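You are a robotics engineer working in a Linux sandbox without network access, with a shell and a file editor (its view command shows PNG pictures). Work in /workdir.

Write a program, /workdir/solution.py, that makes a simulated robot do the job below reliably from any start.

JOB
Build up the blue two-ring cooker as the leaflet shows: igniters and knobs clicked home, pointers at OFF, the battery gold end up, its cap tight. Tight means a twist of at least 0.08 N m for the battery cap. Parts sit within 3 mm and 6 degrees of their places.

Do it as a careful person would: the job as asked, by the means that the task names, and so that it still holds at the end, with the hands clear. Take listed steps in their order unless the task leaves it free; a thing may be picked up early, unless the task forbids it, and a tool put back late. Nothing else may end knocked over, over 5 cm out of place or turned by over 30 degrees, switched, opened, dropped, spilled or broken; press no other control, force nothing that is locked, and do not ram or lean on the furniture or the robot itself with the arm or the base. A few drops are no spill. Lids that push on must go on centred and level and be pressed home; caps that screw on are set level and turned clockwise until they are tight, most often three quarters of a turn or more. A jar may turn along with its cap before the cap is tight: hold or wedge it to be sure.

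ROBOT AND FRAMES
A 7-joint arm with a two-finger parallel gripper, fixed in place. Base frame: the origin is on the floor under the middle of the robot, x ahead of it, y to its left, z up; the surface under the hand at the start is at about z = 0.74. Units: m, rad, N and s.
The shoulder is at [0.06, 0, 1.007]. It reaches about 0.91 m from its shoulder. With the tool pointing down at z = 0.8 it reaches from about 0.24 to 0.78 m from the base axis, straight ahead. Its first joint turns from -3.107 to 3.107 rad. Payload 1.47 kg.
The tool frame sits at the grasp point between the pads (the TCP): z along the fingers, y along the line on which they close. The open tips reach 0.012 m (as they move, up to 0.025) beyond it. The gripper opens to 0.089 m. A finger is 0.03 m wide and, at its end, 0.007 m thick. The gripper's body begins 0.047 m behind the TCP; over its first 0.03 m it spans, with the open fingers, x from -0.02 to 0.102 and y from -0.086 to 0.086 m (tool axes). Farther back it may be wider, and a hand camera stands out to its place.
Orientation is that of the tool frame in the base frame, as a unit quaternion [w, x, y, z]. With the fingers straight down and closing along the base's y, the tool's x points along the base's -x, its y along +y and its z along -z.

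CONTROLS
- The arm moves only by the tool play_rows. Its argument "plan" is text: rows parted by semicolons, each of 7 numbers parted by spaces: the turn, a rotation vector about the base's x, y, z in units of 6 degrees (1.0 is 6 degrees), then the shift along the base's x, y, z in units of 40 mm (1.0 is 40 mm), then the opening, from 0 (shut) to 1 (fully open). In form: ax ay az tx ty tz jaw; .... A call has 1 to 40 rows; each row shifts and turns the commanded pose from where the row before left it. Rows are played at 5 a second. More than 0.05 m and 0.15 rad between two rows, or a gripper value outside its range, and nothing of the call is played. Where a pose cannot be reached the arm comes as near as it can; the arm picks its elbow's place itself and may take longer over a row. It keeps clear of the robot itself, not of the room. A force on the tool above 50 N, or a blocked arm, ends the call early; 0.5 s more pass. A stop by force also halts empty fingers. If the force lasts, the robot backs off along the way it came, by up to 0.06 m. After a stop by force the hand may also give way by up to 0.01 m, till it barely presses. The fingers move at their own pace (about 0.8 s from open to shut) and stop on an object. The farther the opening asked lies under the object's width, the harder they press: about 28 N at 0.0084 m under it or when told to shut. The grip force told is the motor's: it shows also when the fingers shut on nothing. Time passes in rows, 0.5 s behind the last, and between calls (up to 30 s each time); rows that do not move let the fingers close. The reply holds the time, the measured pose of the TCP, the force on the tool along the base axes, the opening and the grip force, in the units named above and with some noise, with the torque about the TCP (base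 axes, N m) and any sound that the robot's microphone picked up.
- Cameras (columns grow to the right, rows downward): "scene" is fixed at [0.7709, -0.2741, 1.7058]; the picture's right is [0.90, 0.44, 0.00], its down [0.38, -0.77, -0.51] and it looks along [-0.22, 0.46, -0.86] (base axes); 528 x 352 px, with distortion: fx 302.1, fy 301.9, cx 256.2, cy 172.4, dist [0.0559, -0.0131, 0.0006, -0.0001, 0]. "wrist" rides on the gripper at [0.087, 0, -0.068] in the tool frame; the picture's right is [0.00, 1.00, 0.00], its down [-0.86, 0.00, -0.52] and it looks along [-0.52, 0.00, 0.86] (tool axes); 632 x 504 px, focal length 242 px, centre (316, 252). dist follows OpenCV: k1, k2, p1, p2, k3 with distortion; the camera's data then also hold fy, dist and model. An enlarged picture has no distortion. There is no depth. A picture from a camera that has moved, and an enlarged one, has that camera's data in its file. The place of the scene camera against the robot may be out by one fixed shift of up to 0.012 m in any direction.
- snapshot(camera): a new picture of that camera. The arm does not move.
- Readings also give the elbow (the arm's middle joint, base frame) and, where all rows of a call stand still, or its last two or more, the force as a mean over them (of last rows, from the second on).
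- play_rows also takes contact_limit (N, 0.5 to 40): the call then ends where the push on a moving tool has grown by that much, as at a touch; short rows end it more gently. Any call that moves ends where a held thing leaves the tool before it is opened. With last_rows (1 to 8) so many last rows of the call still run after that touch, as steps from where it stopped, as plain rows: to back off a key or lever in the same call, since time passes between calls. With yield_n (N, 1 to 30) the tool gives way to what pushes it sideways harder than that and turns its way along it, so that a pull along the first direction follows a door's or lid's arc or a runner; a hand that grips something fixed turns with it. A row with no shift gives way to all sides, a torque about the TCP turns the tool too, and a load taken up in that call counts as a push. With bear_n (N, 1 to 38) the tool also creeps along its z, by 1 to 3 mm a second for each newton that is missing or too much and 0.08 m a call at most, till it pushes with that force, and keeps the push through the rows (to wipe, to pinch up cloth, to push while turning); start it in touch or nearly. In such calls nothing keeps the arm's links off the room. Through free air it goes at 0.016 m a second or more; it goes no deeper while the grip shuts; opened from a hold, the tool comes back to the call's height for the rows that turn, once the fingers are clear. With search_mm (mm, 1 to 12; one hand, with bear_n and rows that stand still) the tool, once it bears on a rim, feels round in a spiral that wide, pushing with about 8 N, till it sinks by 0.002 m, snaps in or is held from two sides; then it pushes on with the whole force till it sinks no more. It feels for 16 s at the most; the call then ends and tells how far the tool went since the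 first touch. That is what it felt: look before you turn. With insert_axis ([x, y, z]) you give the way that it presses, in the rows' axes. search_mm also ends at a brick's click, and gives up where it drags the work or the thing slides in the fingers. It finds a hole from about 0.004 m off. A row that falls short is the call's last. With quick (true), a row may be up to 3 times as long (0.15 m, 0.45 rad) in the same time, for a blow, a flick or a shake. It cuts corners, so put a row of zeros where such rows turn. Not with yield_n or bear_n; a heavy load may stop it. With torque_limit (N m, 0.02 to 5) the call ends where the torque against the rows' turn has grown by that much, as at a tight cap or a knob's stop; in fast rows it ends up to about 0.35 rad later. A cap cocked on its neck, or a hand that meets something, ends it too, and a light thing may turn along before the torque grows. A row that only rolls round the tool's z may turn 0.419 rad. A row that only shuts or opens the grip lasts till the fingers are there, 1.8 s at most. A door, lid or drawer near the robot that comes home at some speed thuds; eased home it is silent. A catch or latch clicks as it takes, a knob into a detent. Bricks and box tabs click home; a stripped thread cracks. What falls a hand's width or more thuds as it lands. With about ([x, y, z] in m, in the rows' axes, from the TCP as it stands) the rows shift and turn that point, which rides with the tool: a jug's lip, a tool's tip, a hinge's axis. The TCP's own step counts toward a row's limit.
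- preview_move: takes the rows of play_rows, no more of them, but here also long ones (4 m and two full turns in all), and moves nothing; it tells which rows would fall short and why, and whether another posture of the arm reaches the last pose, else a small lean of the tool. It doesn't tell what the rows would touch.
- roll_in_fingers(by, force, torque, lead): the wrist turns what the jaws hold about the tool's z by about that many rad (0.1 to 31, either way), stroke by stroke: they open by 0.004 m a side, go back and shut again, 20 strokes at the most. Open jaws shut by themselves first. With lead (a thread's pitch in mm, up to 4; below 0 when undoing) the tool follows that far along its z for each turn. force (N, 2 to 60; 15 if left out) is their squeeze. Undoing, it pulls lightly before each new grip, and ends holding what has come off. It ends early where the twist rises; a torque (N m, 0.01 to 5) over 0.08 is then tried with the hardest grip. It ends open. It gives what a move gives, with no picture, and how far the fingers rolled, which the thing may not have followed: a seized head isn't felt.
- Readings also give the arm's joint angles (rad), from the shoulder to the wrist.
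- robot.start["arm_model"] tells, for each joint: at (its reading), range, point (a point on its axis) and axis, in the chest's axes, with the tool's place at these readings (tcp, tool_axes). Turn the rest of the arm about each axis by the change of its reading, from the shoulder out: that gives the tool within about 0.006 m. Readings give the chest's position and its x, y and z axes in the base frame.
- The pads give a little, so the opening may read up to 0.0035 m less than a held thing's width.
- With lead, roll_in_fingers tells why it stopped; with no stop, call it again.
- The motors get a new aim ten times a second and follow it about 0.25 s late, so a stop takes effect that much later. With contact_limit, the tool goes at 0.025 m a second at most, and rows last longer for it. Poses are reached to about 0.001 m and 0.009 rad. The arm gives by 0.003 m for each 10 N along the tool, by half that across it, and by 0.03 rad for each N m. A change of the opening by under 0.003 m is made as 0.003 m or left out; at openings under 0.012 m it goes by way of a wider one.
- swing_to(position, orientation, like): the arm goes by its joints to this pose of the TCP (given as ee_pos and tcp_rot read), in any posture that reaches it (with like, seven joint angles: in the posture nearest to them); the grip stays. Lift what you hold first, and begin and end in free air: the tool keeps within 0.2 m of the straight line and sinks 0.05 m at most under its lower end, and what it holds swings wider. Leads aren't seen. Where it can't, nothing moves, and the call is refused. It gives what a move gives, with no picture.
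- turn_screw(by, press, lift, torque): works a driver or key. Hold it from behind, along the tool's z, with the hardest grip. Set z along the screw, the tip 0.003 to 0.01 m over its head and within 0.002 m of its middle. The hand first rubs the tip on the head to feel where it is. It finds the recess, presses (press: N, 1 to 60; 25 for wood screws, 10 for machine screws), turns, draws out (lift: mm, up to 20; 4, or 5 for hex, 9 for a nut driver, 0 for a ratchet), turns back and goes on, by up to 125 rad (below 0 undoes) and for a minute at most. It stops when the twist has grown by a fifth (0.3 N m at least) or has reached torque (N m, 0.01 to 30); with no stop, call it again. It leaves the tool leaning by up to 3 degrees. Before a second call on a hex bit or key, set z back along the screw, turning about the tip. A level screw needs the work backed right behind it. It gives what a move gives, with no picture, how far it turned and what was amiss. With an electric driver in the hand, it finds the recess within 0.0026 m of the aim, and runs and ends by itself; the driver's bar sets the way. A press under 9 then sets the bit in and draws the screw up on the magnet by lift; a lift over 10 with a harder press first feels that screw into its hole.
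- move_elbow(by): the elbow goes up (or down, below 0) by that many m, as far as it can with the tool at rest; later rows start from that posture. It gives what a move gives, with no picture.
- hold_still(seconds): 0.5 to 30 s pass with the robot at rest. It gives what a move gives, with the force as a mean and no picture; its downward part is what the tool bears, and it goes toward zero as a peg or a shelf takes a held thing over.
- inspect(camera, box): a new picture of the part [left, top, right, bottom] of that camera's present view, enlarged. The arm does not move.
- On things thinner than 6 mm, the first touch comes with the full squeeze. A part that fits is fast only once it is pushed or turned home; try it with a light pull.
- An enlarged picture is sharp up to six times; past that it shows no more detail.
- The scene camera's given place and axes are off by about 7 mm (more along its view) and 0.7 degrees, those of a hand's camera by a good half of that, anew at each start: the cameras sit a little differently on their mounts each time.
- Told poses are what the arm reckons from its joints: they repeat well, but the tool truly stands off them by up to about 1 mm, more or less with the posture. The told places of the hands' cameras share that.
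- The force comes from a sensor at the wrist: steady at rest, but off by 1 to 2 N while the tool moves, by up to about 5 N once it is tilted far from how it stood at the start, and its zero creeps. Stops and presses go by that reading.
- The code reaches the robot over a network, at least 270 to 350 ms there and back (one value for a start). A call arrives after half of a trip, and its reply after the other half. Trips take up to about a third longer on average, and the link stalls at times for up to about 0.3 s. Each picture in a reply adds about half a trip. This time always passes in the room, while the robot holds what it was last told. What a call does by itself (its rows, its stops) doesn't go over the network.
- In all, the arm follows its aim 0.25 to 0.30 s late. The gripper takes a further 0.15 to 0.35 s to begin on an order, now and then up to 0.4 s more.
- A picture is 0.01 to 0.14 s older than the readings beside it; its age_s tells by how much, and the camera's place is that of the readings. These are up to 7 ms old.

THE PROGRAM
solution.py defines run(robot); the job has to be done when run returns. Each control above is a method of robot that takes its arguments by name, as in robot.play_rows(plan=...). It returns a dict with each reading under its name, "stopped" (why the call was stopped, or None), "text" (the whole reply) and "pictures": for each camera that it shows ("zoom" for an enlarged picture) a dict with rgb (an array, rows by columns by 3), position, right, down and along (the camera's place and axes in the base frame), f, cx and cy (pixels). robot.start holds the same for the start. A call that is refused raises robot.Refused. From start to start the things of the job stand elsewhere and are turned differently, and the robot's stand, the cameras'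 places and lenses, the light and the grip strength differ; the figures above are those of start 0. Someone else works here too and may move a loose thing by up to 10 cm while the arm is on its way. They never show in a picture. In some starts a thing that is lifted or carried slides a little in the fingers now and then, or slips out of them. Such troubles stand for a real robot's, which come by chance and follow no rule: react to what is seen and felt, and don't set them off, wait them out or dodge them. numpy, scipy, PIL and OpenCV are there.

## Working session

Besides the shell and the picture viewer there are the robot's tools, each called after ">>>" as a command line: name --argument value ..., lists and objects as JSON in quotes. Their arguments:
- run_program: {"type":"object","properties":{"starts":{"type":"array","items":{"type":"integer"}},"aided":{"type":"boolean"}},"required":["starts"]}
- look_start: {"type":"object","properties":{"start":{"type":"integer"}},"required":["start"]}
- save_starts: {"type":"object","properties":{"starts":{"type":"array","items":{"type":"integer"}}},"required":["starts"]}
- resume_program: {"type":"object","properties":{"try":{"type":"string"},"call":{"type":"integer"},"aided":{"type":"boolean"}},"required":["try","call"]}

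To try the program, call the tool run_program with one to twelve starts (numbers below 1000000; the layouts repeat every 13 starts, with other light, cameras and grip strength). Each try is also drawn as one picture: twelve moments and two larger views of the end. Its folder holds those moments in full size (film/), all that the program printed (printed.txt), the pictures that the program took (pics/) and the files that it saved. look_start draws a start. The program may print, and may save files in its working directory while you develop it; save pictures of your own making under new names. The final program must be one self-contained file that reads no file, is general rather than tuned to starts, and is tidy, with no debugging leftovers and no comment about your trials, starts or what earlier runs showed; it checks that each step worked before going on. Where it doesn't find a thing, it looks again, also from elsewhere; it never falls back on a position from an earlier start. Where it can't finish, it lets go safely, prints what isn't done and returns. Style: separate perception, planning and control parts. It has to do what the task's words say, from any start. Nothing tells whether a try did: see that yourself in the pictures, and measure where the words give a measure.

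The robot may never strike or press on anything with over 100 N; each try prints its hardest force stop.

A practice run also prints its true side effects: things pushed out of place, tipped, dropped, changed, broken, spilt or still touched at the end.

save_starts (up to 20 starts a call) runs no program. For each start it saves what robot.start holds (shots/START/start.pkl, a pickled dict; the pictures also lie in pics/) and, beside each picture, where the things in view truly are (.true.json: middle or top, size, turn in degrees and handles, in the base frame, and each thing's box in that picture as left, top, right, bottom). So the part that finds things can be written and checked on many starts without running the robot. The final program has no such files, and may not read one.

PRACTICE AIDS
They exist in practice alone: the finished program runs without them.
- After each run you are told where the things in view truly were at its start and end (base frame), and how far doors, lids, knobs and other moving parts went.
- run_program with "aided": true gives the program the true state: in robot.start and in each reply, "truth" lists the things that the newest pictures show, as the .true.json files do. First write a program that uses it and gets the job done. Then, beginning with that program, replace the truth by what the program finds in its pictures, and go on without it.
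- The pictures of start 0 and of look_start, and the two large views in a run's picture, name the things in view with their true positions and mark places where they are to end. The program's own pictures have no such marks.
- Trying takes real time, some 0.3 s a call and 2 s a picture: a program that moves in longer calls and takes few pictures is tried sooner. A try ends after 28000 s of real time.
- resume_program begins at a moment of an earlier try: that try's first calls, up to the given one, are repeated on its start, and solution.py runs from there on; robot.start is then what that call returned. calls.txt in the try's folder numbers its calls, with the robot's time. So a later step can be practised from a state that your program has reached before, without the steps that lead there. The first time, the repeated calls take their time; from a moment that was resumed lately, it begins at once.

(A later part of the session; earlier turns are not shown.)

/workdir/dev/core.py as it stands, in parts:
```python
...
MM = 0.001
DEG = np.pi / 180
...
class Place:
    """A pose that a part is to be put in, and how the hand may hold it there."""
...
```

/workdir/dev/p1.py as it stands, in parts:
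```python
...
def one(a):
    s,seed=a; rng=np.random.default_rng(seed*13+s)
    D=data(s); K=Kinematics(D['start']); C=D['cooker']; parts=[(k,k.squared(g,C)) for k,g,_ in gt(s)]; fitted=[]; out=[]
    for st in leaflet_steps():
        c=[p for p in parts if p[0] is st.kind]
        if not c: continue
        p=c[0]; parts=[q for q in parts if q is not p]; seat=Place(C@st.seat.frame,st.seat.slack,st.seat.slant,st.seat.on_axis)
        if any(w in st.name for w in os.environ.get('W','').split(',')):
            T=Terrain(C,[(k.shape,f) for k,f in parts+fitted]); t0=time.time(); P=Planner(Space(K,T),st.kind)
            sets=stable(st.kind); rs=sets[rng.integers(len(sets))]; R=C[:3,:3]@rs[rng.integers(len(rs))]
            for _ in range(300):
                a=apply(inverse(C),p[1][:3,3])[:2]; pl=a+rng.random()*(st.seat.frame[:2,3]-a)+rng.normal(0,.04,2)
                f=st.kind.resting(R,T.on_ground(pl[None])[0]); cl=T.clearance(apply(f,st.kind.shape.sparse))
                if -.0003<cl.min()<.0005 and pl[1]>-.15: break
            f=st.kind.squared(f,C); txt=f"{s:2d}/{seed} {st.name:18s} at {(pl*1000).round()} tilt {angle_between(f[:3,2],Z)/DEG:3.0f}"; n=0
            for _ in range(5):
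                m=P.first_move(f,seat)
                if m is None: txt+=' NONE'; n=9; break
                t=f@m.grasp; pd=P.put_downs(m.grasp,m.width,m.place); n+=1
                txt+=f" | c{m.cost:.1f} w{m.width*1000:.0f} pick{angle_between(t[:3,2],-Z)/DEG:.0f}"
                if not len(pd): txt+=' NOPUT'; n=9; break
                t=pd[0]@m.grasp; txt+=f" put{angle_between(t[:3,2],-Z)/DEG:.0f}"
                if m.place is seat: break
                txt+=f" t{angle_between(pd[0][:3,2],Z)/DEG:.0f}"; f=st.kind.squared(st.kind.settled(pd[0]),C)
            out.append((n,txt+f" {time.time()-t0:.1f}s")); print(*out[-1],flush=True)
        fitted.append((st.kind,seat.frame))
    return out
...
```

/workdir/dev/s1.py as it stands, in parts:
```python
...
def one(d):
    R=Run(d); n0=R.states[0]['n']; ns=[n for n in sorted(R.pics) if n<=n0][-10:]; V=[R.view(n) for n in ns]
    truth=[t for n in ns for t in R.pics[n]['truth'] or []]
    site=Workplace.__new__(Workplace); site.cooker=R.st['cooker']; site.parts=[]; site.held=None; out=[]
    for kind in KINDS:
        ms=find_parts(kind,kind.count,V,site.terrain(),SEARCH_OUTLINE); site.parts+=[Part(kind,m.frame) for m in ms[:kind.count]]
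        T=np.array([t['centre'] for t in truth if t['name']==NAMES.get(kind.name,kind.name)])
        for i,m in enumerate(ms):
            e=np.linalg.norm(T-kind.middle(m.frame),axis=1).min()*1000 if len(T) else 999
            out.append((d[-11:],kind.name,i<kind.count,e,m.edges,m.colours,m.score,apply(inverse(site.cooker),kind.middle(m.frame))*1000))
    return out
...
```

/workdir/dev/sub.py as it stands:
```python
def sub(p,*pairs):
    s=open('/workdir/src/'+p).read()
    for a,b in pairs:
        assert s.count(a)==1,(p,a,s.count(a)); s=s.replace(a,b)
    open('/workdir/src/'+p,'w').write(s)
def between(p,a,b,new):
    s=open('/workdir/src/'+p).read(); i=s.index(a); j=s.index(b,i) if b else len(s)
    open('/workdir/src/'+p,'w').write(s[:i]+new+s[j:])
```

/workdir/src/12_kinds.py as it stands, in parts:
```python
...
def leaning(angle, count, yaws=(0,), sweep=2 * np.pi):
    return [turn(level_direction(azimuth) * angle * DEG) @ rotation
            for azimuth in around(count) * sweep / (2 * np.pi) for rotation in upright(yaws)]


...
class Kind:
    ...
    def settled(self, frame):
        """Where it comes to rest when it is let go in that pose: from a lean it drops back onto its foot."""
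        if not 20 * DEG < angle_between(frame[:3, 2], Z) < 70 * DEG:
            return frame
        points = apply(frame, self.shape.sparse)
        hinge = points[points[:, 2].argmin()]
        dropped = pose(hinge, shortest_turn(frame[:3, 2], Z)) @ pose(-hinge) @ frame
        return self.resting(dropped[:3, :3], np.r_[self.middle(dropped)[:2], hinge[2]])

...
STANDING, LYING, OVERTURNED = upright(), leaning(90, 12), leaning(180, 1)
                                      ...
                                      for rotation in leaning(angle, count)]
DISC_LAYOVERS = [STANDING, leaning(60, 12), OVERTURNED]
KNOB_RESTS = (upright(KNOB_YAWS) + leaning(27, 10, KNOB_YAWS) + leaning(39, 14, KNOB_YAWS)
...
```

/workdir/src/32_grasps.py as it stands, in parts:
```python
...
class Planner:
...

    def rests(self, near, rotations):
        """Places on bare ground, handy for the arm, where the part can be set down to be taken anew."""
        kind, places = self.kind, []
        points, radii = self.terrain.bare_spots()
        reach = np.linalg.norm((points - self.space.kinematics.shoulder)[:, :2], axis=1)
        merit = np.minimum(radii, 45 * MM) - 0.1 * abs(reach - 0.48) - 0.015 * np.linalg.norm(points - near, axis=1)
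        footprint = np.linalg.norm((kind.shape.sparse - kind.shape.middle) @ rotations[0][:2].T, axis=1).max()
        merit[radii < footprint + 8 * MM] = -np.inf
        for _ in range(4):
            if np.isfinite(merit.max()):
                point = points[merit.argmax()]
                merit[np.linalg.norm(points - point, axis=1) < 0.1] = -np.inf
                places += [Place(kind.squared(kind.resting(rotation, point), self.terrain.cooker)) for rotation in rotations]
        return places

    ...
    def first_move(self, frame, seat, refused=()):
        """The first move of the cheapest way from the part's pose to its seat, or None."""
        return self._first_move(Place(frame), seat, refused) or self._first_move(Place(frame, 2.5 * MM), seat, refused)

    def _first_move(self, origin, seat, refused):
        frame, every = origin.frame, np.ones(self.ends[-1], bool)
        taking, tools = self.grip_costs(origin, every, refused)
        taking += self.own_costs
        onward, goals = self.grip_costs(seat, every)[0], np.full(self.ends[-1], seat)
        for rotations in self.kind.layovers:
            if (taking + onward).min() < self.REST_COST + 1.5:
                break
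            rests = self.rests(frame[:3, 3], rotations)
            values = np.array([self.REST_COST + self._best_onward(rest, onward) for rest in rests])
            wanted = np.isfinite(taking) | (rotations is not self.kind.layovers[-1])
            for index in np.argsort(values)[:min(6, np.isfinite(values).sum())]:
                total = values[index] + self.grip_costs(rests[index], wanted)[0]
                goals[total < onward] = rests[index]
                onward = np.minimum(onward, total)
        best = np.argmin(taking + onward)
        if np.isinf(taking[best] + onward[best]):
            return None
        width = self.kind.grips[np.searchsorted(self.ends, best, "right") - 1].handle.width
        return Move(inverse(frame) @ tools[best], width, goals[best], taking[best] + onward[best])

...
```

```bash
cd /workdir/dev; pkill -f p1.py; python3 - <<'EOF'
from sub import *
sub('32_grasps.py',('''            for index in np.argsort(values)[:min(6, np.isfinite(values).sum())]:
                total''','''            for rank, index in enumerate(np.argsort(values)[:np.isfinite(values).sum()]):
                if rank >= 6 and np.isfinite(taking + onward).any():
                    break
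                total'''))
sub('12_kinds.py',('leaning(60, 12), OVERTURNED','leaning(70, 12), OVERTURNED'),('Z) < 70 * DEG','Z) < 75 * DEG'))
EOF
python3 build.py; sed -i "s/rs=sets\[rng.integers(len(sets))\]/rs=sets[rng.integers(1 if os.environ.get('HARD') else 0,len(sets))]/" p1.py
export OMP_NUM_THREADS=1 OPENBLAS_NUM_THREADS=1; HARD=1 W="crown,burner cap,knob" nohup python3 p1.py 0 1 > /tmp/p1.txt 2>&1 &
sleep 500; cat /tmp/p1.txt
```

```text
built 2144 lines
1  0/0 large crown        at [-198.   35.] tilt  90 | c2.5 w58 pick45 put45 0.5s
2  1/0 large crown        at [-355.  -60.] tilt 180 | c4.8 w58 pick67 put43 t70 | c0.2 w58 pick0 put0 16.8s
2  0/0 small crown        at [275. -68.] tilt 180 | c4.7 w44 pick67 put43 t70 | c0.2 w44 pick0 put0 16.4s
2  0/0 large burner cap   at [-229.  -13.] tilt 180 | c8.4 w58 pick45 put65 t70 | c0.9 w58 pick0 put0 13.9s
2  1/0 small crown        at [214.  26.] tilt  90 | c3.0 w44 pick17 put13 t70 | c0.2 w44 pick0 put0 15.7s
3  0/0 small burner cap   at [284.  35.] tilt 180 | c9.3 w44 pick38 put38 t180 | c5.5 w44 pick67 put43 t70 | c0.9 w44 pick0 put0 33.0s
3  1/0 large burner cap   at [-205.   65.] tilt 180 | c9.2 w58 pick38 put38 t180 | c5.5 w58 pick67 put43 t70 | c0.9 w58 pick0 put0 33.1s
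2  1/0 small burner cap   at [152.  16.] tilt 180 | c5.2 w44 pick67 put43 t70 | c0.9 w44 pick0 put0 14.0s
3  0/0 left knob          at [-150.  -19.] tilt 180 | c14.5 w34 pick38 put15 t128 | c8.3 w34 pick61 put23 t45 | c0.0 w12 pick0 put0 21.7s
1  2/0 large crown        at [-349.  -88.] tilt  90 | c1.4 w58 pick45 put45 0.5s
2  1/0 left knob          at [  85. -141.] tilt 128 | c9.0 w34 pick31 put53 t45 | c0.0 w12 pick0 put0 8.4s
2  1/0 right knob         at [-144. -111.] tilt  94 | c3.8 w12 pick4 put45 t45 | c0.0 w12 pick0 put0 6.6s
2  3/0 large crown        at [-206.  159.] tilt  90 | c4.1 w58 pick45 put20 t70 | c0.2 w58 pick0 put0 17.3s
3  2/0 small crown        at [231. 103.] tilt 180 | c9.7 w44 pick53 put53 t180 | c4.5 w44 pick67 put43 t70 | c0.2 w44 pick0 put0 40.3s
2  3/0 small crown        at [358. -74.] tilt  90 | c2.8 w44 pick8 put13 t70 | c0.2 w44 pick0 put0 16.5s
2  2/0 large burner cap   at [-272.   -4.] tilt 180 | c8.3 w58 pick45 put65 t70 | c0.9 w58 pick0 put0 13.9s
3  3/0 large burner cap   at [-219.   68.] tilt 180 | c9.5 w58 pick38 put38 t180 | c5.7 w58 pick45 put65 t70 | c0.9 w58 pick0 put0 33.6s
3  2/0 small burner cap   at [205.  54.] tilt 180 | c9.4 w44 pick38 put38 t180 | c5.6 w44 pick67 put43 t70 | c0.9 w44 pick0 put0 34.5s
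2  3/0 small burner cap   at [156.  51.] tilt 180 | c5.7 w44 pick53 put58 t70 | c0.9 w44 pick0 put0 15.8s
2  2/0 left knob          at [ 17. -28.] tilt  94 | c4.1 w12 pick26 put23 t45 | c0.0 w12 pick0 put0 8.2s
2  3/0 left knob          at [  1. -72.] tilt 128 | c10.0 w34 pick23 put60 t45 | c0.0 w12 pick8 put8 8.9s
2  3/0 right knob         at [ 77. -64.] tilt  94 | c3.8 w12 pick26 put23 t45 | c0.0 w12 pick0 put0 6.5s
1  4/0 large crown        at [-160.   43.] tilt  90 | c1.6 w58 pick47 put45 0.4s
3  2/0 right knob         at [ 76. -50.] tilt 180 | c15.3 w34 pick38 put15 t128 | c7.4 w34 pick46 put38 t45 | c0.0 w12 pick0 put0 22.1s
1  5/0 large crown        at [-156.  101.] tilt  90 | c1.2 w58 pick45 put45 0.4s
1  5/0 small crown        at [272.  13.] tilt  90 | c1.7 w44 pick45 put45 0.4s
3  4/0 small crown        at [232.  39.] tilt 180 | c8.3 w44 pick38 put38 t180 | c4.7 w44 pick67 put43 t70 | c0.2 w44 pick0 put0 39.4s
3  5/0 large burner cap   at [-264.  104.] tilt 180 | c9.2 w58 pick38 put38 t180 | c5.6 w58 pick67 put43 t70 | c0.9 w58 pick0 put0 33.9s
3  4/0 large burner cap   at [-223.   36.] tilt 180 | c9.0 w58 pick38 put38 t180 | c5.3 w58 pick67 put43 t70 | c0.9 w58 pick0 put0 34.8s
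3  5/0 small burner cap   at [212.  76.] tilt 180 | c9.3 w44 pick38 put38 t180 | c5.5 w44 pick67 put43 t70 | c0.9 w44 pick0 put0 34.0s
2  5/0 left knob          at [-103.  -18.] tilt 128 | c11.3 w34 pick61 put23 t45 | c0.0 w12 pick0 put0 9.8s
3  4/0 small burner cap   at [197.  13.] tilt 180 | c9.3 w44 pick38 put38 t180 | c5.5 w44 pick67 put43 t70 | c0.9 w44 pick0 put0 32.8s
9  5/0 right knob         at [-182.  -91.] tilt 180 | c14.4 w34 pick38 put15 t128 | c9.1 w34 pick61 NOPUT 22.4s
9  6/0 large crown        at [-395.   17.] tilt 180 | c4.9 w58 pick45 NOPUT 17.8s
9  4/0 left knob          at [-10. -54.] tilt  94 NONE 23.2s
2  4/0 right knob         at [-118.    8.] tilt  94 | c3.1 w12 pick4 put45 t45 | c0.0 w12 pick0 put0 6.0s
1  7/0 large crown        at [-154.   58.] tilt  90 | c1.4 w58 pick47 put45 0.5s
2  6/0 small crown        at [346.  54.] tilt  90 | c2.8 w44 pick8 put13 t70 | c0.2 w44 pick0 put0 18.4s
2  7/0 small crown        at [334. -47.] tilt  90 | c2.8 w44 pick0 put20 t70 | c0.2 w44 pick0 put0 17.2s
2  7/0 large burner cap   at [-158.   13.] tilt 180 | c5.3 w58 pick53 put58 t70 | c0.9 w58 pick0 put0 14.6s
3  6/0 large burner cap   at [-257.   24.] tilt 180 | c9.4 w58 pick38 put38 t180 | c5.5 w58 pick67 put43 t70 | c0.9 w58 pick0 put0 38.1s
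9  7/0 small burner cap   at [202.  -6.] tilt 180 NONE 42.2s
2  7/0 left knob          at [  7. -87.] tilt 128 | c8.0 w34 pick46 put38 t45 | c0.0 w12 pick0 put0 9.4s
9  6/0 small burner cap   at [194. 133.] tilt 180 NONE 44.7s
3  7/0 right knob         at [-191.  -20.] tilt 180 | c14.8 w34 pick38 put15 t128 | c7.4 w34 pick46 put38 t45 | c0.0 w12 pick0 put0 22.1s
1  8/0 large crown        at [-136.   61.] tilt  90 | c1.2 w58 pick45 put45 0.4s
3  6/0 left knob          at [ 35. -25.] tilt 180 | c14.8 w34 pick38 put15 t128 | c8.3 w34 pick61 put23 t45 | c0.3 w12 pick15 put15 20.9s
2  8/0 small crown        at [386. -30.] tilt 180 | c4.7 w44 pick67 put43 t70 | c0.2 w44 pick0 put0 16.7s
2  6/0 right knob         at [ 57. -11.] tilt 128 | c10.7 w34 pick68 put15 t45 | c0.1 w12 pick15 put15 9.9s
2  9/0 large crown        at [-338.   91.] tilt 180 | c6.2 w58 pick45 put65 t70 | c0.2 w58 pick0 put0 15.7s
3  8/0 large burner cap   at [-203.   99.] tilt 180 | c9.5 w58 pick38 put38 t180 | c5.3 w58 pick67 put43 t70 | c0.9 w58 pick0 put0 32.4s
2  9/0 small crown        at [350.  25.] tilt  90 | c2.8 w44 pick8 put13 t70 | c0.2 w44 pick0 put0 17.4s
```

```bash
cd /workdir/dev; pkill -f p1.py; python3 - <<'EOF'
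from sub import *
sub('32_grasps.py',('def rests(self, near, rotations):','def rests(self, near, rotations, count):'),('for _ in range(4):\n            if np.isfinite(merit','for _ in range(count):\n            if np.isfinite(merit'),
('''        return self._first_move(Place(frame), seat, refused) or self._first_move(Place(frame, 2.5 * MM), seat, refused)

    def _first_move(self, origin, seat, refused):''','''        return (self._first_move(Place(frame), seat, refused, 4)
                or self._first_move(Place(frame, 2.5 * MM), seat, refused, 9))

    def _first_move(self, origin, seat, refused, rest_count):'''),('self.rests(frame[:3, 3], rotations)','self.rests(frame[:3, 3], rotations, rest_count)'))
EOF
python3 build.py; sed -i 's/site.terrain(),SEARCH_OUTLINE)/site.terrain(),SEARCH_OUTLINE,"cooker")/' s1.py t4.py
export OMP_NUM_THREADS=1 OPENBLAS_NUM_THREADS=1; (python3 t9.py > /tmp/t9.txt 2>&1; python3 s1.py 017,018 > /tmp/s1.txt 2>&1) &
cd /workdir; grep -n "no way\|STOP.*force\|STOP.*50" runs/018_start45/log.txt | head -20; grep -n "no longer" runs/018_start39/log.txt; grep -n "did not close" runs/018_start50/log.txt; grep -n "does not get" runs/018_start51/log.txt
```

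```text
built 2145 lines
184:[669] PRINT left pan support: no way to take it was found
278:[1033] STOP play_rows stopped in row 16: the force on the tool passed its limit at 50 N (the readings are from after the stop); the commanded pose is now the measured one
196:[887] PRINT left pan support: it is no longer where it was
84:[320] PRINT right mixing tube: the fingers did not close on it as they should
186:[635] PRINT right pan support: the arm does not get there
190:[646] PRINT right pan support: the arm does not get there
```

```bash
cd /workdir; sed -n '168,200p;268,290p' runs/018_start45/log.txt | cut -c1-190; echo; sed -n '180,204p' runs/018_start39/log.txt| cut -c1-190; echo; sed -n '74,96p' runs/018_start50/log.txt| cut -c1-190; echo; sed -n '176,202p' runs/018_start51/log.txt| cut -c1-230
```

```text
[613] misfit 0.7 -0.2 0.2 [-0.7  0.2 -0.2]
[613] ===== 7 small burner cap clock 1192.3
[622] search small burner cap ['0.71/0.83'] <est-true [0.8 0.2 0.6] tilt 5/0>
[628] measure small burner cap e 0.76 c 0.98 moved [-0.2  0.2 -0.2] <est-true [0.7 0.3 0.4] tilt 0/0>
[628] move seat cost 0.9 w 44 tilt 0
[632] hover e 0.73 shift [ 0.1 -0.  -0. ] <est-true [0.7 0.3 0.4] tilt 0/0>
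[635] at grasp [-0.1 -0.4  0.6] [0. 0. 0.]
[636] gripped gap 43.7 of 44.0 [0.2 0.  0.4]
[641] hold e 0.70 shift [ 0.2 -0.2  0.3] turn [-0.3  1.3  0. ] <est-true [1.3 0.3 0.6] tilt 1/0>
[641] fixture [-0.8  0.1  0. ]
[648] lowered [-0.2  0.   0.8] lift 0.5 [-0.3  0.   0. ]
[656] measure small burner cap e 0.76 c 0.87 moved [ 0.5 -0.1 -0.5] <est-true [0.4 0.2 0.5] tilt 1/0>
[656] misfit 0.9 0.3 0.6 [-0.8  0.5  0.3]
[656] ===== 8 left pan support clock 1268.2
[662] measure pan support e 0.37 c 0.40 moved [-16.5 -23.  -49.3] <est-true [  3.8   0.7 -48.4] tilt 169/0>
[669] measure pan support e 0.47 c 0.40 moved [-18.8 -19.8 -45.1] <est-true [  1.5   3.9 -44.2] tilt 178/0>
[669] PRINT left pan support: no way to take it was found
[677] measure pan support e 0.65 c 0.86 moved [-1.6 -2.7 44.9] <est-true [-0.1  1.3  0.7] tilt 0/0>
[677] move seat cost 0.0 w 6 tilt 0
[681] hover e 0.69 shift [ 0.2  0.  -0. ] <est-true [0.1 1.3 0.7] tilt 0/0>
[684] at grasp [ 0.1 -0.   0.3] [ 0.3 -0.4  0.6]
[685] gripped gap 5.9 of 6.0 [ 0.1 -0.6  0.6]
[690] hold e 0.63 shift [-0.7 -0.2  0.5] turn [-0.  -0.4 -0. ] <est-true [0.5 1.1 0.5] tilt 0/0>
[690] fixture [-0.4  1.3 -0. ]
[694] lowered [-0.4 -0.6 -0.3] lift 0.0 [ 0.  -0.2 -0.3]
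[702] measure pan support e 0.66 c 0.84 moved [-0.1  0.3 -0.2] <est-true [0.7 0.8 0.7] tilt 0/0>
[702] misfit 1.0 -0.6 0.1 [-0.4  0.9 -0.6]
[702] ===== 9 right pan support clock 1374.8
[708] measure pan support e 0.68 c 0.92 moved [ 0.3 -0.1  0.6] <est-true [1.5 0.8 0.6] tilt 0/0>
[708] move seat cost 0.0 w 6 tilt 0
[712] hover e 0.67 shift [-0.4 -0.  -0. ] <est-true [1.1 0.7 0.6] tilt 0/0>
[715] at grasp [ 0.3  0.5 -0.7] [0.4 0.1 0.2]
[716] gripped gap 5.9 of 6.0 [ 0.1 -0.1  0.5]
[1003] felt in [-1.5  0.2  0.3] [-0.1 -0.1  1.5]
[1011] measure knob e 0.67 c 0.65 moved [ 1.3 -0.1  0.8] <est-true [1.2 0.7 0.1] tilt 2/0>
[1011] misfit 0.6 1.1 2.2 [-0.7  0.6  1.1]
[1017] press touch True [0.  0.2 0. ] [-0.1  0.   0.3]
[1023] SOUND snap
[1023]    pushed [-5.1 -0.8 28.6] 1.2
[1024] pressed [-0.1  0.7 -1.1] [ 0.2 -0.2  0.2] 1
[1031] measure knob e 0.70 c 0.66 moved [-0.1 -0.1 -1.6] <est-true [ 0.1  0.6 -0.5] tilt 2/0>
[1031] misfit 0.5 -0.6 1.8 [-0.6  0.5 -0.6]
[1031] ===== 13 right knob clock 2215.7
[1033] STOP play_rows stopped in row 16: the force on the tool passed its limit at 50 N (the readings are from after the stop); the commanded pose is now the measured one
[1035] swing
[1041] measure knob e 0.64 c 0.98 moved [ 0.1  0.2 -0.4] <est-true [ 1.   0.5 -0.6] tilt 1/0>
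[1041] move seat cost 0.8 w 12 tilt 16
[1045] hover e 0.57 shift [-0.3 -0.5  0. ] <est-true [ 0.7  0.  -0.6] tilt 1/0>
[1048] at grasp [-0.5 -0.6  0.1] [0.1 0.3 0. ]
[1049] gripped gap 12.0 of 12.0 [ 0.   0.2 -0.1]
[1052] DROP row 1 of 8 [116.7 -39.4  82.1]
[1053] PRINT right knob: dropped for practice
[1064] search knob ['0.52/1.00', '0.19/0.66', '0.18/0.42', '0.15/0.58', '0.12/0.50'] <est-true [ 1.4  0.6 -0.8] tilt 1/0>
[1070] measure knob e 0.62 c 0.91 moved [-0.1  0.4  0.6] <est-true [ 1.3  1.  -0.2] tilt 1/0>
[1070] move seat cost 1.1 w 12 tilt 9
[1074] hover e 0.62 shift [ 0.2 -0.1  0. ] <est-true [ 1.5  0.9 -0.2] tilt 2/0>

[843] measure small burner cap e 0.76 c 0.97 moved [-0.1 -0.3  0.2] <est-true [ 0.6 -1.5 -0.1] tilt 0/0>
[843] move seat cost 0.8 w 44 tilt 0
[847] hover e 0.75 shift [-0.  -0.1 -0. ] <est-true [ 0.6 -1.6 -0.1] tilt 0/0>
[850] at grasp [-0.1 -0.2 -0.6] [0.1 0.  0.1]
[851] gripped gap 43.9 of 44.0 [ 0.1 -0.2  2.4]
[856] hold e 0.67 shift [-0.3  0.3 -0.4] turn [-0.1  0.3  0. ] <est-true [ 0.5 -0.1  0.4] tilt 0/0>
[856] fixture [0.6 0.6 0. ]
[860] lowered [0.  0.6 3.6] lift 0.0 [-0.8  0.2 -0.4]
[868]    pushed [-0.2  0.5  7.3] 3.1
[869] eased in [0.  0.1 0.6] [-1.   1.  -0.5]
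[877] measure small burner cap e 0.78 c 0.87 moved [ 0.7 -0.9 -0.6] <est-true [ 0.6 -1.4 -0.1] tilt 0/0>
[877] misfit 1.8 -0.0 0.4 [ 1.8  0.6 -0. ]
[877] ===== 8 left pan support clock 1702.3
[883] measure pan support e 0.61 c 0.91 moved [0.1 0.  0.2] <est-true [ 1.3 -0.7 -0.1] tilt 8/8>
[883] move seat cost 0.1 w 6 tilt 8
[887] hover e 0.02 shift [0.1 0.1 0. ] <est-true [-28.7 -46.6   2.9] tilt 8/5>
[887] PRINT left pan support: it is no longer where it was
[893] PREVIEW would fall short: row 15, 16, 17, 18, 19, 20, 21, 22 (row 15: the arm is stretched; short by 0.018 m and 0.035 rad; another posture of the arm reaches the last 
[895] swing
[898] measure pan support e 0.06 c 0.08 moved [ 0.5 -2.8 -6.8] <est-true [-28.2 -49.6  -3.9] tilt 11/5>
[905] measure pan support e 0.07 c 0.15 moved [-0.3 -2.1 -1.5] <est-true [-29.  -48.8   1.4] tilt 5/5>
[914] search pan support ['0.63/0.83'] <est-true [ 2.1 -0.9 -0.5] tilt 6/5>
[920] measure pan support e 0.63 c 0.85 moved [-0.  -0.1  0.3] <est-true [ 2.  -1.  -0.2] tilt 6/5>
[920] move seat cost 0.0 w 6 tilt 2
[924] hover e 0.65 shift [-0.1  0.   0. ] <est-true [ 2.  -1.  -0.2] tilt 6/5>

[293] fixture [-0.6  0.   0. ]
[298] lowered [-0.1 -0.4  0.1] lift 0.0 [-0.8  0.1  3.5]
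[306] measure mixing tube e 0.76 c 0.60 moved [-0.6 -0.3 -0.2] <est-true [-0.3  0.3  0. ] tilt 0/180>
[306] misfit 0.5 -0.1 0.1 [-0.  -0.5 -0.1]
[306] ===== 3 right mixing tube clock 645.2
[312] measure mixing tube e 0.82 c 0.76 moved [-0.3 -0.3  0.4] <est-true [0.4 0.5 0.3] tilt 0/0>
[312] move seat cost 1.2 w 16 tilt 0
[316] hover e 0.80 shift [ 0.2 -0.1 -0. ] <est-true [0.5 0.4 0.3] tilt 0/0>
[319] at grasp [-0.2  0.1 -0.1] [-0.1 -0.1  0.1]
[320] gripped gap 0.0 of 16.1 [-0.1  0.   0.1]
[320] PRINT right mixing tube: the fingers did not close on it as they should
[328] measure mixing tube e 0.01 c 0.00 moved [0.1 0.5 0.1] <est-true [-84.6 -33.    0.4] tilt 3/0>
[334] measure mixing tube e 0.01 c 0.00 moved [-0.3  0.5  0.1] <est-true [-84.9 -33.    0.4] tilt 6/0>
[343] search mixing tube ['0.65/0.77'] <est-true [0.3 0.2 0.4] tilt 0/0>
[349] measure mixing tube e 0.78 c 0.79 moved [-0.3  0.2 -0.2] <est-true [-0.   0.4  0.1] tilt 0/0>
[349] move seat cost 1.2 w 16 tilt 0
[353] hover e 0.70 shift [ 0.4  0.1 -0. ] <est-true [0.4 0.5 0.1] tilt 0/0>
[356] at grasp [-0.3  0.1 -0.2] [0.1 0.  0.1]
[357] gripped gap 15.9 of 16.1 [0.  0.1 0.2]
[362] hold e 0.69 shift [-0.1 -0.4  0.1] turn [ 0.3 -0.2  0. ] <est-true [-0.4  0.3  0.2] tilt 1/1>
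[362] fixture [-0.4 -0.  -0. ]
[367] lowered [ 0.4 -0.2  0.2] lift 0.0 [-1.3  0.5  3.2]
[375] measure mixing tube e 0.79 c 0.72 moved [-0.2 -0.1  0. ] <est-true [0.5 0.4 0.3] tilt 0/0>

[606] gripped gap 5.9 of 6.0 [-0.1  0.1  0.1]
[611] hold e 0.66 shift [ 0.3 -0.4  0.2] turn [ 0.1 -0.4  0.2] <est-true [ 0.1  2.5 -0.6] tilt 1/0>
[611] fixture [-0.4  0.8  0. ]
[618] lowered [ 0.5  0.1 -0.9] lift 0.0 [ 0.  -0.1  1.6]
[626] measure pan support e 0.63 c 0.93 moved [-0.7  0.3  0.4] <est-true [0.  2.1 1.2] tilt 0/0>
[626] misfit 1.2 -0.5 0.1 [-0.8  0.9 -0.5]
[626] ===== 9 right pan support clock 1211.5
[632] measure pan support e 0.69 c 0.94 moved [0.1 0.2 0.1] <est-true [-0.   1.1  1. ] tilt 0/0>
[632] move seat cost 0.3 w 6 tilt 23
[635] PREVIEW would fall short: row 1 (row 1: the arm is stretched; short by 0.009 m and 0.0 rad; no clear posture reaches the last pose from here; it does with the tool turn
[635] PRINT right pan support: the arm does not get there
[643] measure pan support e 0.69 c 0.78 moved [ 0.8 -0.4  0.7] <est-true [0.8 0.7 1.7] tilt 0/0>
[643] move seat cost 0.3 w 6 tilt 23
[646] PREVIEW would fall short: row 1 (row 1: the arm is stretched; short by 0.01 m and 0.0 rad; no clear posture reaches the last pose from here; it does with the tool turne
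[646] PRINT right pan support: the arm does not get there
[654] measure pan support e 0.68 c 0.80 moved [-0.8  0.3 -0.4] <est-true [-0.   1.   1.3] tilt 0/0>
[654] move seat cost 0.5 w 6 tilt 38
[658] hover e 0.69 shift [ 0.5 -0.1  0. ] <est-true [0.5 0.9 1.4] tilt 0/0>
[661] at grasp [ 0.4 -0.6 -0.5] [-0.2  0.   0.2]
[662] gripped gap 5.9 of 6.0 [ 0.8 -0.7  0.2]
[665] DROP row 6 of 12 [172.6  90.6 178.6]
[666] PRINT right pan support: dropped for practice
[668] ===== 7 small burner cap clock 1315.5
[675] swing
[678] measure small burner cap e 0.77 c 0.92 moved [ 0.  -0.1  0.2] <est-true [-0.5  1.7  1.1] tilt 1/0>
[678] misfit 1.5 0.5 0.6 [-1.2  1.   0.5]
[678] ===== 9 right pan support clock 1327.5
```

```bash
cd /workdir; grep -E "^10(2[6-9]|3[0-7]) " runs/018_start45/replies.txt | cut -c1-900; grep -h "STOP.*force on the tool\|STOP.*block" runs/01[4-8]*/log.txt | wc -l;  grep "STOP.*force on the tool\|STOP.*block" runs/01[4-8]*/log.txt | cut -c1-160; ls runs/018_start45 runs/018_start45/film; grep -E "^ *10(3[1-4])\b" runs/018_start45/calls.txt | cut -c1-2500
```

```text
1026 preview_move {} 17 every row is in reach
1027 play_rows {} 16 clock: 2207.9 | ee_pos: [0.3625, -0.0246, 0.9059] | tcp_rot: [-0.107, 0.945, 0.289, -0.109] | ft_force: [-0.3, -0.3, 1.0] | ft_torque: [0.05, -0.09, -0.04] | finger_gap: 0.0888 | grasp_force: 0.1 | joint angles: [-0.649, -0.279, 0.475, 2.45, 0.22, 1.248, -0.904] | elbow: [0.0461, 0.041, 1.302] | joints allow a turn about the tool's z of: [5.061, -2.269] | chest position: [-0.0001, 0.0, 1.0071] | chest axes: [[1.0, 0.0, 0.0001], [0.0, 1.0, 0.0], [-0.0001, 0.0, 1.0]]
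1028 inspect {'camera': 'wrist', 'box': [248, 125, 381, 231]} 1 4.75 times; it has an f, cx and cy of its own
1029 preview_move {} 16 every row is in reach
1030 play_rows {} 30 clock: 2215.7 | ee_pos: [0.417, 0.066, 0.888] | tcp_rot: [0.013, 0.041, 0.95, -0.31] | ft_force: [-0.2, -0.5, 1.4] | ft_torque: [0.19, -0.04, 0.01] | finger_gap: 0.0888 | grasp_force: 0.1 | joint angles: [-0.215, -0.026, 0.71, 2.356, -0.571, 1.199, -2.243] | elbow: [0.0979, 0.0268, 1.3011] | joints allow a turn about the tool's z of: [5.236, -0.698] | chest position: [0.0, 0.0, 1.0071] | chest axes: [[1.0, 0.0, 0.0], [0.0, 1.0, 0.0], [0.0, 0.0, 1.0]]
1031 inspect {'camera': 'wrist', 'box': [247, 125, 380, 231]} 1 4.75 times; it has an f, cx and cy of its own
1032 preview_move {} 14 every row is in reach
1033 play_rows {} 27 clock: 2223.7 | ee_pos: [0.4052, -0.1365, 0.8877] | tcp_rot: [-0.137, 0.502, 0.833, -0.19] | ft_force: [-0.2, -0.5, 1.3] | ft_torque: [0.12, -0.12, -0.06] | finger_gap: 0.0888 | grasp_force: 0.1 | joint angles: [-0.627, 0.082, 0.417, 2.18, -0.307, 1.297, -2.114] | elbow: [0.1311, -0.025, 1.295] | joints allow a turn about the tool's z of: [5.061, -0.873] | chest position: [0.0, 0.0, 1.0071] | chest axes: [[1.0, 0.0, 0.0], [0.0, 1.0, 0.0], [0.0, 0.0, 1.0]] | stops so far: 1, the hardest at 50 N | stopped in row 16: the force on the tool passed its limit at 50 N (the readings are from after the stop); the commanded pose is now the measured one
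1034 play_rows {} 3 clock: 2225.2 | ee_pos: [0.4049, -0.1356, 1.001] | tcp_rot: [-0.135, 0.502, 0.833, -0.19] | ft_force: [-0.6, -0.5, 1.2] | ft_torque: [0.11, -0.17, -0.05] | finger_gap: 0.0888 | grasp_force: 0.1 | joint angles: [-0.611, -0.049, 0.403, 1.988, -0.248, 1.588, -2.225] | elbow: [0.0988, -0.0019, 1.3022] | joints allow a turn about the tool's z of: [5.236, -0.698] | chest position: [0.0, 0.0, 1.0071] | chest axes: [[1.0, 0.0, 0.0], [0.0, 1.0, 0.0], [0.0, 0.0, 1.0]] | stops so far: 1, the hardest at 50 N
1035 swing_to {'position': [0.3188193778353114, -0.2756752320124596, 1.0], 'orientation': [-0.20928751805157336, 0.8040516075449093, 0.5487592370461942, -0.09253673296987598], 'like': [-0.7558988778123126, 0.05420157655129457, -0.0009839294153533033, 1.860910642311376, -0.08966255636040604, 1.6797594246735565, -1.9437782641744308]} 1 clock: 2227.5 | ee_pos: [0.3198, -0.2746, 1.0006] | tcp_rot: [-0.209, 0.803, 0.55, -0.092] | ft_force: [-0.5, -0.3, 1.1] | ft_torque: [0.01, -0.14, -0.06] | finger_gap: 0.0888 | grasp_force: 0.0 | joint angles: [-0.862, 0.054, 0.11, 1.861, -0.093, 1.682, -1.939] | elbow: [0.1091, -0.0481, 1.297] | chest position: [0.0, 0.0, 1.0071] | chest axes: [[1.0, 0.0, 0.0], [0.0, 1.0, 0.0], [0.0, 0.0, 1.0]] | stops so far: 1, the hardest at 50 N
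1036 preview_move {} 1 every row is in reach
1037 play_rows {} 6 clock: 2230.6 | ee_pos: [0.3174, -0.2771, 0.8349] | tcp_rot: [-0.209, 0.804, 0.549, -0.092] | ft_force: [-0.2, -0.4, 1.0] | ft_torque: [0.03, -0.11, -0.05] | finger_gap: 0.0888 | grasp_force: 0.0 | joint angles: [-0.846, 0.243, 0.082, 2.121, -0.117, 1.234, -1.897] | elbow: [0.1442, -0.0881, 1.2793] | joints allow a turn about the tool's z of: [5.061, -1.222] | chest position: [0.0, 0.0, 1.0071] | chest axes: [[1.0, 0.0, 0.0], [0.0, 1.0, 0.0], [0.0, 0.0, 1.0]] | stops so far: 1, the hardest at 50 N
4
runs/017_start33/log.txt:[285] STOP play_rows stopped in row 2: the force on the tool passed its limit at 52 N (the readings are from after the stop); the comma
runs/017_start33/log.txt:[286] STOP play_rows stopped in row 1: the force on the tool passed its limit at 72 N (the readings are from after the stop); the comma
runs/017_start38/log.txt:[505] STOP play_rows stopped in row 14: the force on the tool passed its limit at 73 N (the readings are from after the stop); the comm
runs/018_start45/log.txt:[1033] STOP play_rows stopped in row 16: the force on the tool passed its limit at 50 N (the readings are from after the stop); the com
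runs/018_start45:
calls.txt
film
film.png
log.txt
pics
pics.pkl
printed.txt
replies.txt
solution.py
states.pkl

runs/018_start45/film:
00_0s.png
01_64s.png
02_116s.png
03_238s.png
04_376s.png
05_577s.png
06_885s.png
07_1092s.png
08_1360s.png
09_1683s.png
10_2089s.png
11_2460s.png
1031 2216.0 s inspect
1032 2219.8 s preview_move
1033 2223.7 s play_rows
1034 2225.2 s play_rows
```

```bash
cd /workdir; grep -n "GAVE UP" runs/018_start45/log.txt; grep -B8 -A6 "^\[285\] STOP" runs/017_start33/log.txt | cut -c1-170; echo; grep -B8 -A6 "^\[505\] STOP" runs/017_start38/log.txt | cut -c1-170; cat /tmp/t9.txt
```

```text
222:[877] PRINT GAVE UP the pan support was not found
[266] measure mixing tube e 0.75 c 0.77 moved [-0.1  0.7 -0.6] <est-true [ 0.3  0.2 -0.9] tilt 0/0>
[266] move seat cost 1.6 w 16 tilt 7
[270] hover e 0.72 shift [ 0.1 -0.3 -0. ] <est-true [ 0.4 -0.1 -0.9] tilt 0/0>
[273] at grasp [0.2 0.4 0.7] [-0.4 -0.3  0.1]
[274] gripped gap 16.1 of 16.1 [-0.3 -0.3  0.2]
[279] hold e 0.67 shift [0.1 0.5 0.4] turn [-1.   0.1 -0.1] <est-true [-0.8  0.3 -2. ] tilt 1/1>
[279] fixture [ 0.1 -0.4 -0. ]
[284] lowered [-0.   0.7  3.8] lift 0.0 [-0.4  0.2  0.1]
[285] STOP play_rows stopped in row 2: the force on the tool passed its limit at 52 N (the readings are from after the stop); the commanded pose is now the measured one
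[285]    felt stopped in row 2: the force on the tool passed its limit at 52 N (the readings are from after the stop); the commanded pose is now the measured one [ 0.7 -0
[286] STOP play_rows stopped in row 1: the force on the tool passed its limit at 72 N (the readings are from after the stop); the commanded pose is now the measured one
[286] felt in [-3.2  0.8  0.5] [ 1.  -0.2  1.7]
[294] measure mixing tube e 0.76 c 0.66 moved [ 1.2 -1.3 -0.9] <est-true [-0.4 -0.4 -1.2] tilt 0/0>
[294] misfit 1.5 -0.4 0.1 [-0.5 -1.4 -0.4]
[294] ===== 4 large crown clock 573.6

[482] hover e 0.71 shift [-0.5 -0.1 -0.1] <est-true [0.1 0.9 0.3] tilt 0/0>
[485] at grasp [ 1.5  1.5 -5.5] [ 0.1  0.2 -0.1]
[486] PRINT right pan support: the fingers met something on their way
[494] measure pan support e 0.69 c 0.80 moved [-0.1 -0.1  0.6] <est-true [0.5 0.9 1. ] tilt 0/0>
[494] move seat cost 0.5 w 6 tilt 38
[498] hover e 0.69 shift [ 0.1 -0.1 -0. ] <est-true [0.6 0.8 1. ] tilt 0/0>
[501] at grasp [-0.4 -1.  -0.6] [-0.8  0.1 -0.1]
[502] gripped gap 6.1 of 6.0 [ 0.1 -0.8  0. ]
[505] STOP play_rows stopped in row 14: the force on the tool passed its limit at 73 N (the readings are from after the stop); the commanded pose is now the measured one
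[507] swing
[509] PRINT right pan support: the fingers are empty
[511] ===== 7 small burner cap clock 1018.6
[517] measure small burner cap e 0.70 c 0.64 moved [1.1 2.  0.1] <est-true [0.5 1.8 0. ] tilt 1/0>
[517] misfit 0.8 0.3 0.6 [-0.2  0.8  0.3]
[517] ===== 9 right pan support clock 1025.2
pan support 15789 0.6; large burner cap 6532 0.9; small burner cap 6610 1.1; large crown 7897 1.6; small crown 8155 2.0; battery cap 12936 2.5; knob 30654 4.9; battery 16921 5.3; mixing tube 14387 5.5; igniter 16802 5.7; 
```

```bash
cd /workdir; grep -E "^28[2-8] " runs/017_start33/replies.txt | sed -E 's/\| (joint angles|elbow|chest position|chest axes|joints allow)[^|]*//g' | cut -c1-700; grep -h "felt " runs/018*/log.txt | cut -c1-330
```

```text
282 play_rows {} 2 clock: 547.7 | ee_pos: [0.7045, 0.2051, 0.8603] | tcp_rot: [0.029, 0.792, -0.608, 0.056] | ft_force: [0.2, 0.3, -0.4] | mean force: [0.22, 0.36, -0.29] | ft_torque: [-0.06, 0.0, 0.0] | finger_gap: 0.0161 | grasp_force: 28.1 
283 play_rows {'contact_limit': 5.0} 3 clock: 549.1 | ee_pos: [0.7048, 0.205, 0.8543] | tcp_rot: [0.034, 0.794, -0.604, 0.057] | ft_force: [0.3, 0.2, -0.1] | ft_torque: [-0.04, 0.03, 0.0] | finger_gap: 0.0161 | grasp_force: 28.0 
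284 play_rows {'contact_limit': 4.0} 7 clock: 551.0 | ee_pos: [0.7045, 0.2055, 0.8518] | tcp_rot: [0.035, 0.791, -0.608, 0.057] | ft_force: [-0.2, 0.5, -0.3] | ft_torque: [-0.02, 0.0, 0.0] | finger_gap: 0.0161 | grasp_force: 28.1 | stopped in row 5: the force on the tool changed by as much as was asked; the commanded pose now lies on the row's line, as far along as the tool got
285 play_rows {'bear_n': 10, 'search_mm': 2.0, 'insert_axis': [0, 0, -1]} 2 clock: 558.7 | ee_pos: [0.7011, 0.2055, 0.8508] | tcp_rot: [0.025, 0.788, -0.612, 0.063] | ft_force: [0.9, 0.0, 2.2] | mean force: [-0.95, 0.96, 7.01] | ft_torque: [0.0, 0.1, -0.01] | finger_gap: 0.0161 | grasp_force: 27.8 | the tool went since the first touch: [-0.0034, -0.0002, 0.004] | stops so far: 1, the hardest at 52 N | stopped in row 2: the force on the tool passed its limit at 52 N (the readings are from after the stop); the commanded pose is now the measured one
286 play_rows {} 3 clock: 559.6 | ee_pos: [0.7013, 0.2056, 0.8485] | tcp_rot: [0.021, 0.788, -0.612, 0.066] | ft_force: [1.2, 0.1, 1.3] | ft_torque: [-0.04, 0.13, -0.04] | finger_gap: 0.0161 | grasp_force: 28.2 | stops so far: 2, the hardest at 72 N | stopped in row 1: the force on the tool passed its limit at 72 N (the readings are from after the stop); the commanded pose is now the measured one
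287 play_rows {} 2 clock: 561.3 | ee_pos: [0.7005, 0.2055, 0.8468] | tcp_rot: [0.024, 0.788, -0.612, 0.063] | ft_force: [0.4, 0.1, 3.8] | mean force: [0.6, -0.1, 3.8] | ft_torque: [0.01, 0.06, -0.01] | finger_gap: 0.0232 | grasp_force: 0.0 | stops so far: 2, the hardest at 72 N
288 play_rows {} 6 clock: 563.4 | ee_pos: [0.7014, 0.2057, 0.8926] | tcp_rot: [0.022, 0.788, -0.612, 0.065] | ft_force: [0.0, 0.0, -0.1] | ft_torque: [-0.02, -0.03, 0.0] | finger_gap: 0.0232 | grasp_force: 0.0 | stops so far: 2, the hardest at 72 N
[180]    felt stopped in row 2: it sank and bears again, or is held from two sides; the commanded pose is now the measured one [-0.3  0.   1.1] ['chest axes: [[1.0, 0.0, 0.0], [0.0, 1.0, 0.0], [0.0, 0.0, 1.0]]', 'stopped in row 2: it sank and bears again, or is held from two sides; the commanded pose is now the measured one']
[180] felt in [-0.3  0.3  0.5] [-0.3  0.   1.1]
[1320]    felt stopped in row 2: it sank and bears again, or is held from two sides; the commanded pose is now the measured one [-0.2  0.   1.1] ['chest axes: [[1.0, 0.0, 0.0], [0.0, 1.0, 0.0], [0.0, 0.0, 1.0]]', 'stopped in row 2: it sank and bears again, or is held from two sides; the commanded pose is now the measured one']
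[1320] felt in [-1.5 -0.5  0.5] [-0.2  0.   1.1]
[118]    felt stopped in row 2: it sank and bears again, or is held from two sides; the commanded pose is now the measured one [ 0.  -0.1  1.1] ['chest axes: [[1.0, 0.0, 0.0], [0.0, 1.0, 0.0], [0.0, 0.0, 1.0]]', 'stopped in row 2: it sank and bears again, or is held from two sides; the commanded pose is now the measured one']
[118] felt in [ 0.1 -1.9  0.4] [ 0.  -0.1  1.1]
[284]    felt stopped in row 2: it sank and bears again, or is held from two sides; the commanded pose is now the measured one [-0.4 -0.1  0.2] ['chest axes: [[1.0, 0.0, 0.0], [0.0, 1.0, 0.0], [0.0, 0.0, 1.0]]', 'stopped in row 2: it sank and bears again, or is held from two sides; the commanded pose is now the measured one']
[284] felt in [-0.8 -1.4 -0.5] [-0.4 -0.1  0.2]
[860]    felt stopped in row 2: it sank and bears again, or is held from two sides; the commanded pose is now the measured one [ 0.2 -0.1  1.3] ['chest axes: [[1.0, 0.0, 0.0], [0.0, 1.0, 0.0], [0.0, 0.0, 1.0]]', 'stopped in row 2: it sank and bears again, or is held from two sides; the commanded pose is now the measured one']
[860] felt in [-0.6 -0.4  0.6] [ 0.2 -0.1  1.3]
[126]    felt None [-3.8 -1.6  9.9] ['chest position: [-0.0001, -0.0002, 1.007]', 'chest axes: [[1.0, 0.0, 0.0002], [0.0, 1.0, 0.0001], [-0.0002, -0.0001, 1.0]]']
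[129] felt in [-0.1 -0.3  0.9] [2.3 0.6 2.6]
[270]    felt None [-2.4 -1.3  9.3] ['chest position: [-0.0001, -0.0002, 1.007]', 'chest axes: [[1.0, 0.0, 0.0003], [0.0, 1.0, 0.0001], [-0.0003, -0.0001, 1.0]]']
[273] felt in [-0.2  0.1  0.6] [0.3 1.3 2.7]
[953]    felt stopped in row 2: it sank and bears again, or is held from two sides; the commanded pose is now the measured one [-0.2 -0.2  1.6] ['chest axes: [[1.0, 0.0, 0.0], [0.0, 1.0, 0.0], [0.0, 0.0, 1.0]]', 'stopped in row 2: it sank and bears again, or is held from two sides; the commanded pose is now the measured one']
[953] felt in [-0.2 -1.   1.1] [-0.2 -0.2  1.6]
[1053]    felt None [ 0.3 -0.3  8.6] ['chest position: [-0.0002, -0.0001, 1.007]', 'chest axes: [[1.0, 0.0, 0.0001], [0.0, 1.0, 0.0001], [-0.0001, -0.0001, 1.0]]']
[1056] felt in [-0.7 -0.9  0.2] [ 2.7 -0.1  2.7]
[354]    felt stopped in row 2: it sank and bears again, or is held from two sides; the commanded pose is now the measured one [0.2 0.3 0.7] ['chest axes: [[1.0, 0.0, 0.0], [0.0, 1.0, 0.0], [0.0, 0.0, 1.0]]', 'stopped in row 2: it sank and bears again, or is held from two sides; the commanded pose is now the measured one']
[354] felt in [-0.2  0.9  0.9] [0.2 0.3 0.7]
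[1003]    felt stopped in row 2: it sank and bears again, or is held from two sides; the commanded pose is now the measured one [-0.1 -0.1  1.5] ['chest axes: [[1.0, 0.0, 0.0], [0.0, 1.0, 0.0], [0.0, 0.0, 1.0]]', 'stopped in row 2: it sank and bears again, or is held from two sides; the commanded pose is now the measured one']
[1003] felt in [-1.5  0.2  0.3] [-0.1 -0.1  1.5]
[1091]    felt stopped in row 2: it sank and bears again, or is held from two sides; the commanded pose is now the measured one [-0.1  0.2  1.7] ['stops so far: 1, the hardest at 50 N', 'stopped in row 2: it sank and bears again, or is held from two sides; the commanded pose is now the measured one']
[1091] felt in [-1.   0.1  1.6] [-0.1  0.2  1.7]
[626]    felt stopped in row 2: it sank and bears again, or is held from two sides; the commanded pose is now the measured one [-0.6  0.1  0.4] ['chest axes: [[1.0, 0.0, 0.0], [0.0, 1.0, 0.0], [0.0, 0.0, 1.0]]', 'stopped in row 2: it sank and bears again, or is held from two sides; the commanded pose is now the measured one']
[626] felt in [ 0.6 -0.8 -0. ] [-0.6  0.1  0.4]
[128]    felt None [-4.4  0.7  7.6] ['chest position: [-0.0003, 0.0002, 1.0069]', 'chest axes: [[1.0, 0.0, 0.0002], [0.0, 1.0, -0.0001], [-0.0002, 0.0001, 1.0]]']
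[129] felt in [ 0.  -0.8  0.9] [ 0.5 -0.5  0.7]
[731]    felt stopped in row 2: it sank and bears again, or is held from two sides; the commanded pose is now the measured one [-0.6 -0.9  1.6] ['chest axes: [[1.0, 0.0, 0.0], [0.0, 1.0, 0.0], [0.0, 0.0, 1.0]]', 'stopped in row 2: it sank and bears again, or is held from two sides; the commanded pose is now the measured one']
[731] felt in [-0.8 -0.1  1.6] [-0.6 -0.9  1.6]
[151]    felt stopped in row 2: it sank and bears again, or is held from two sides; the commanded pose is now the measured one [ 1.3 -0.9  0.3] ['heard: snap', 'stopped in row 2: it sank and bears again, or is held from two sides; the commanded pose is now the measured one']
[151] felt in [ 1.6 -2.4  0.2] [ 1.3 -0.9  0.3]
[894]    felt stopped in row 2: it sank and bears again, or is held from two sides; the commanded pose is now the measured one [-0.1 -1.   0.5] ['heard: snap', 'stopped in row 2: it sank and bears again, or is held from two sides; the commanded pose is now the measured one']
[894] felt in [-0.2 -0.7  0.2] [-0.1 -1.   0.5]
```

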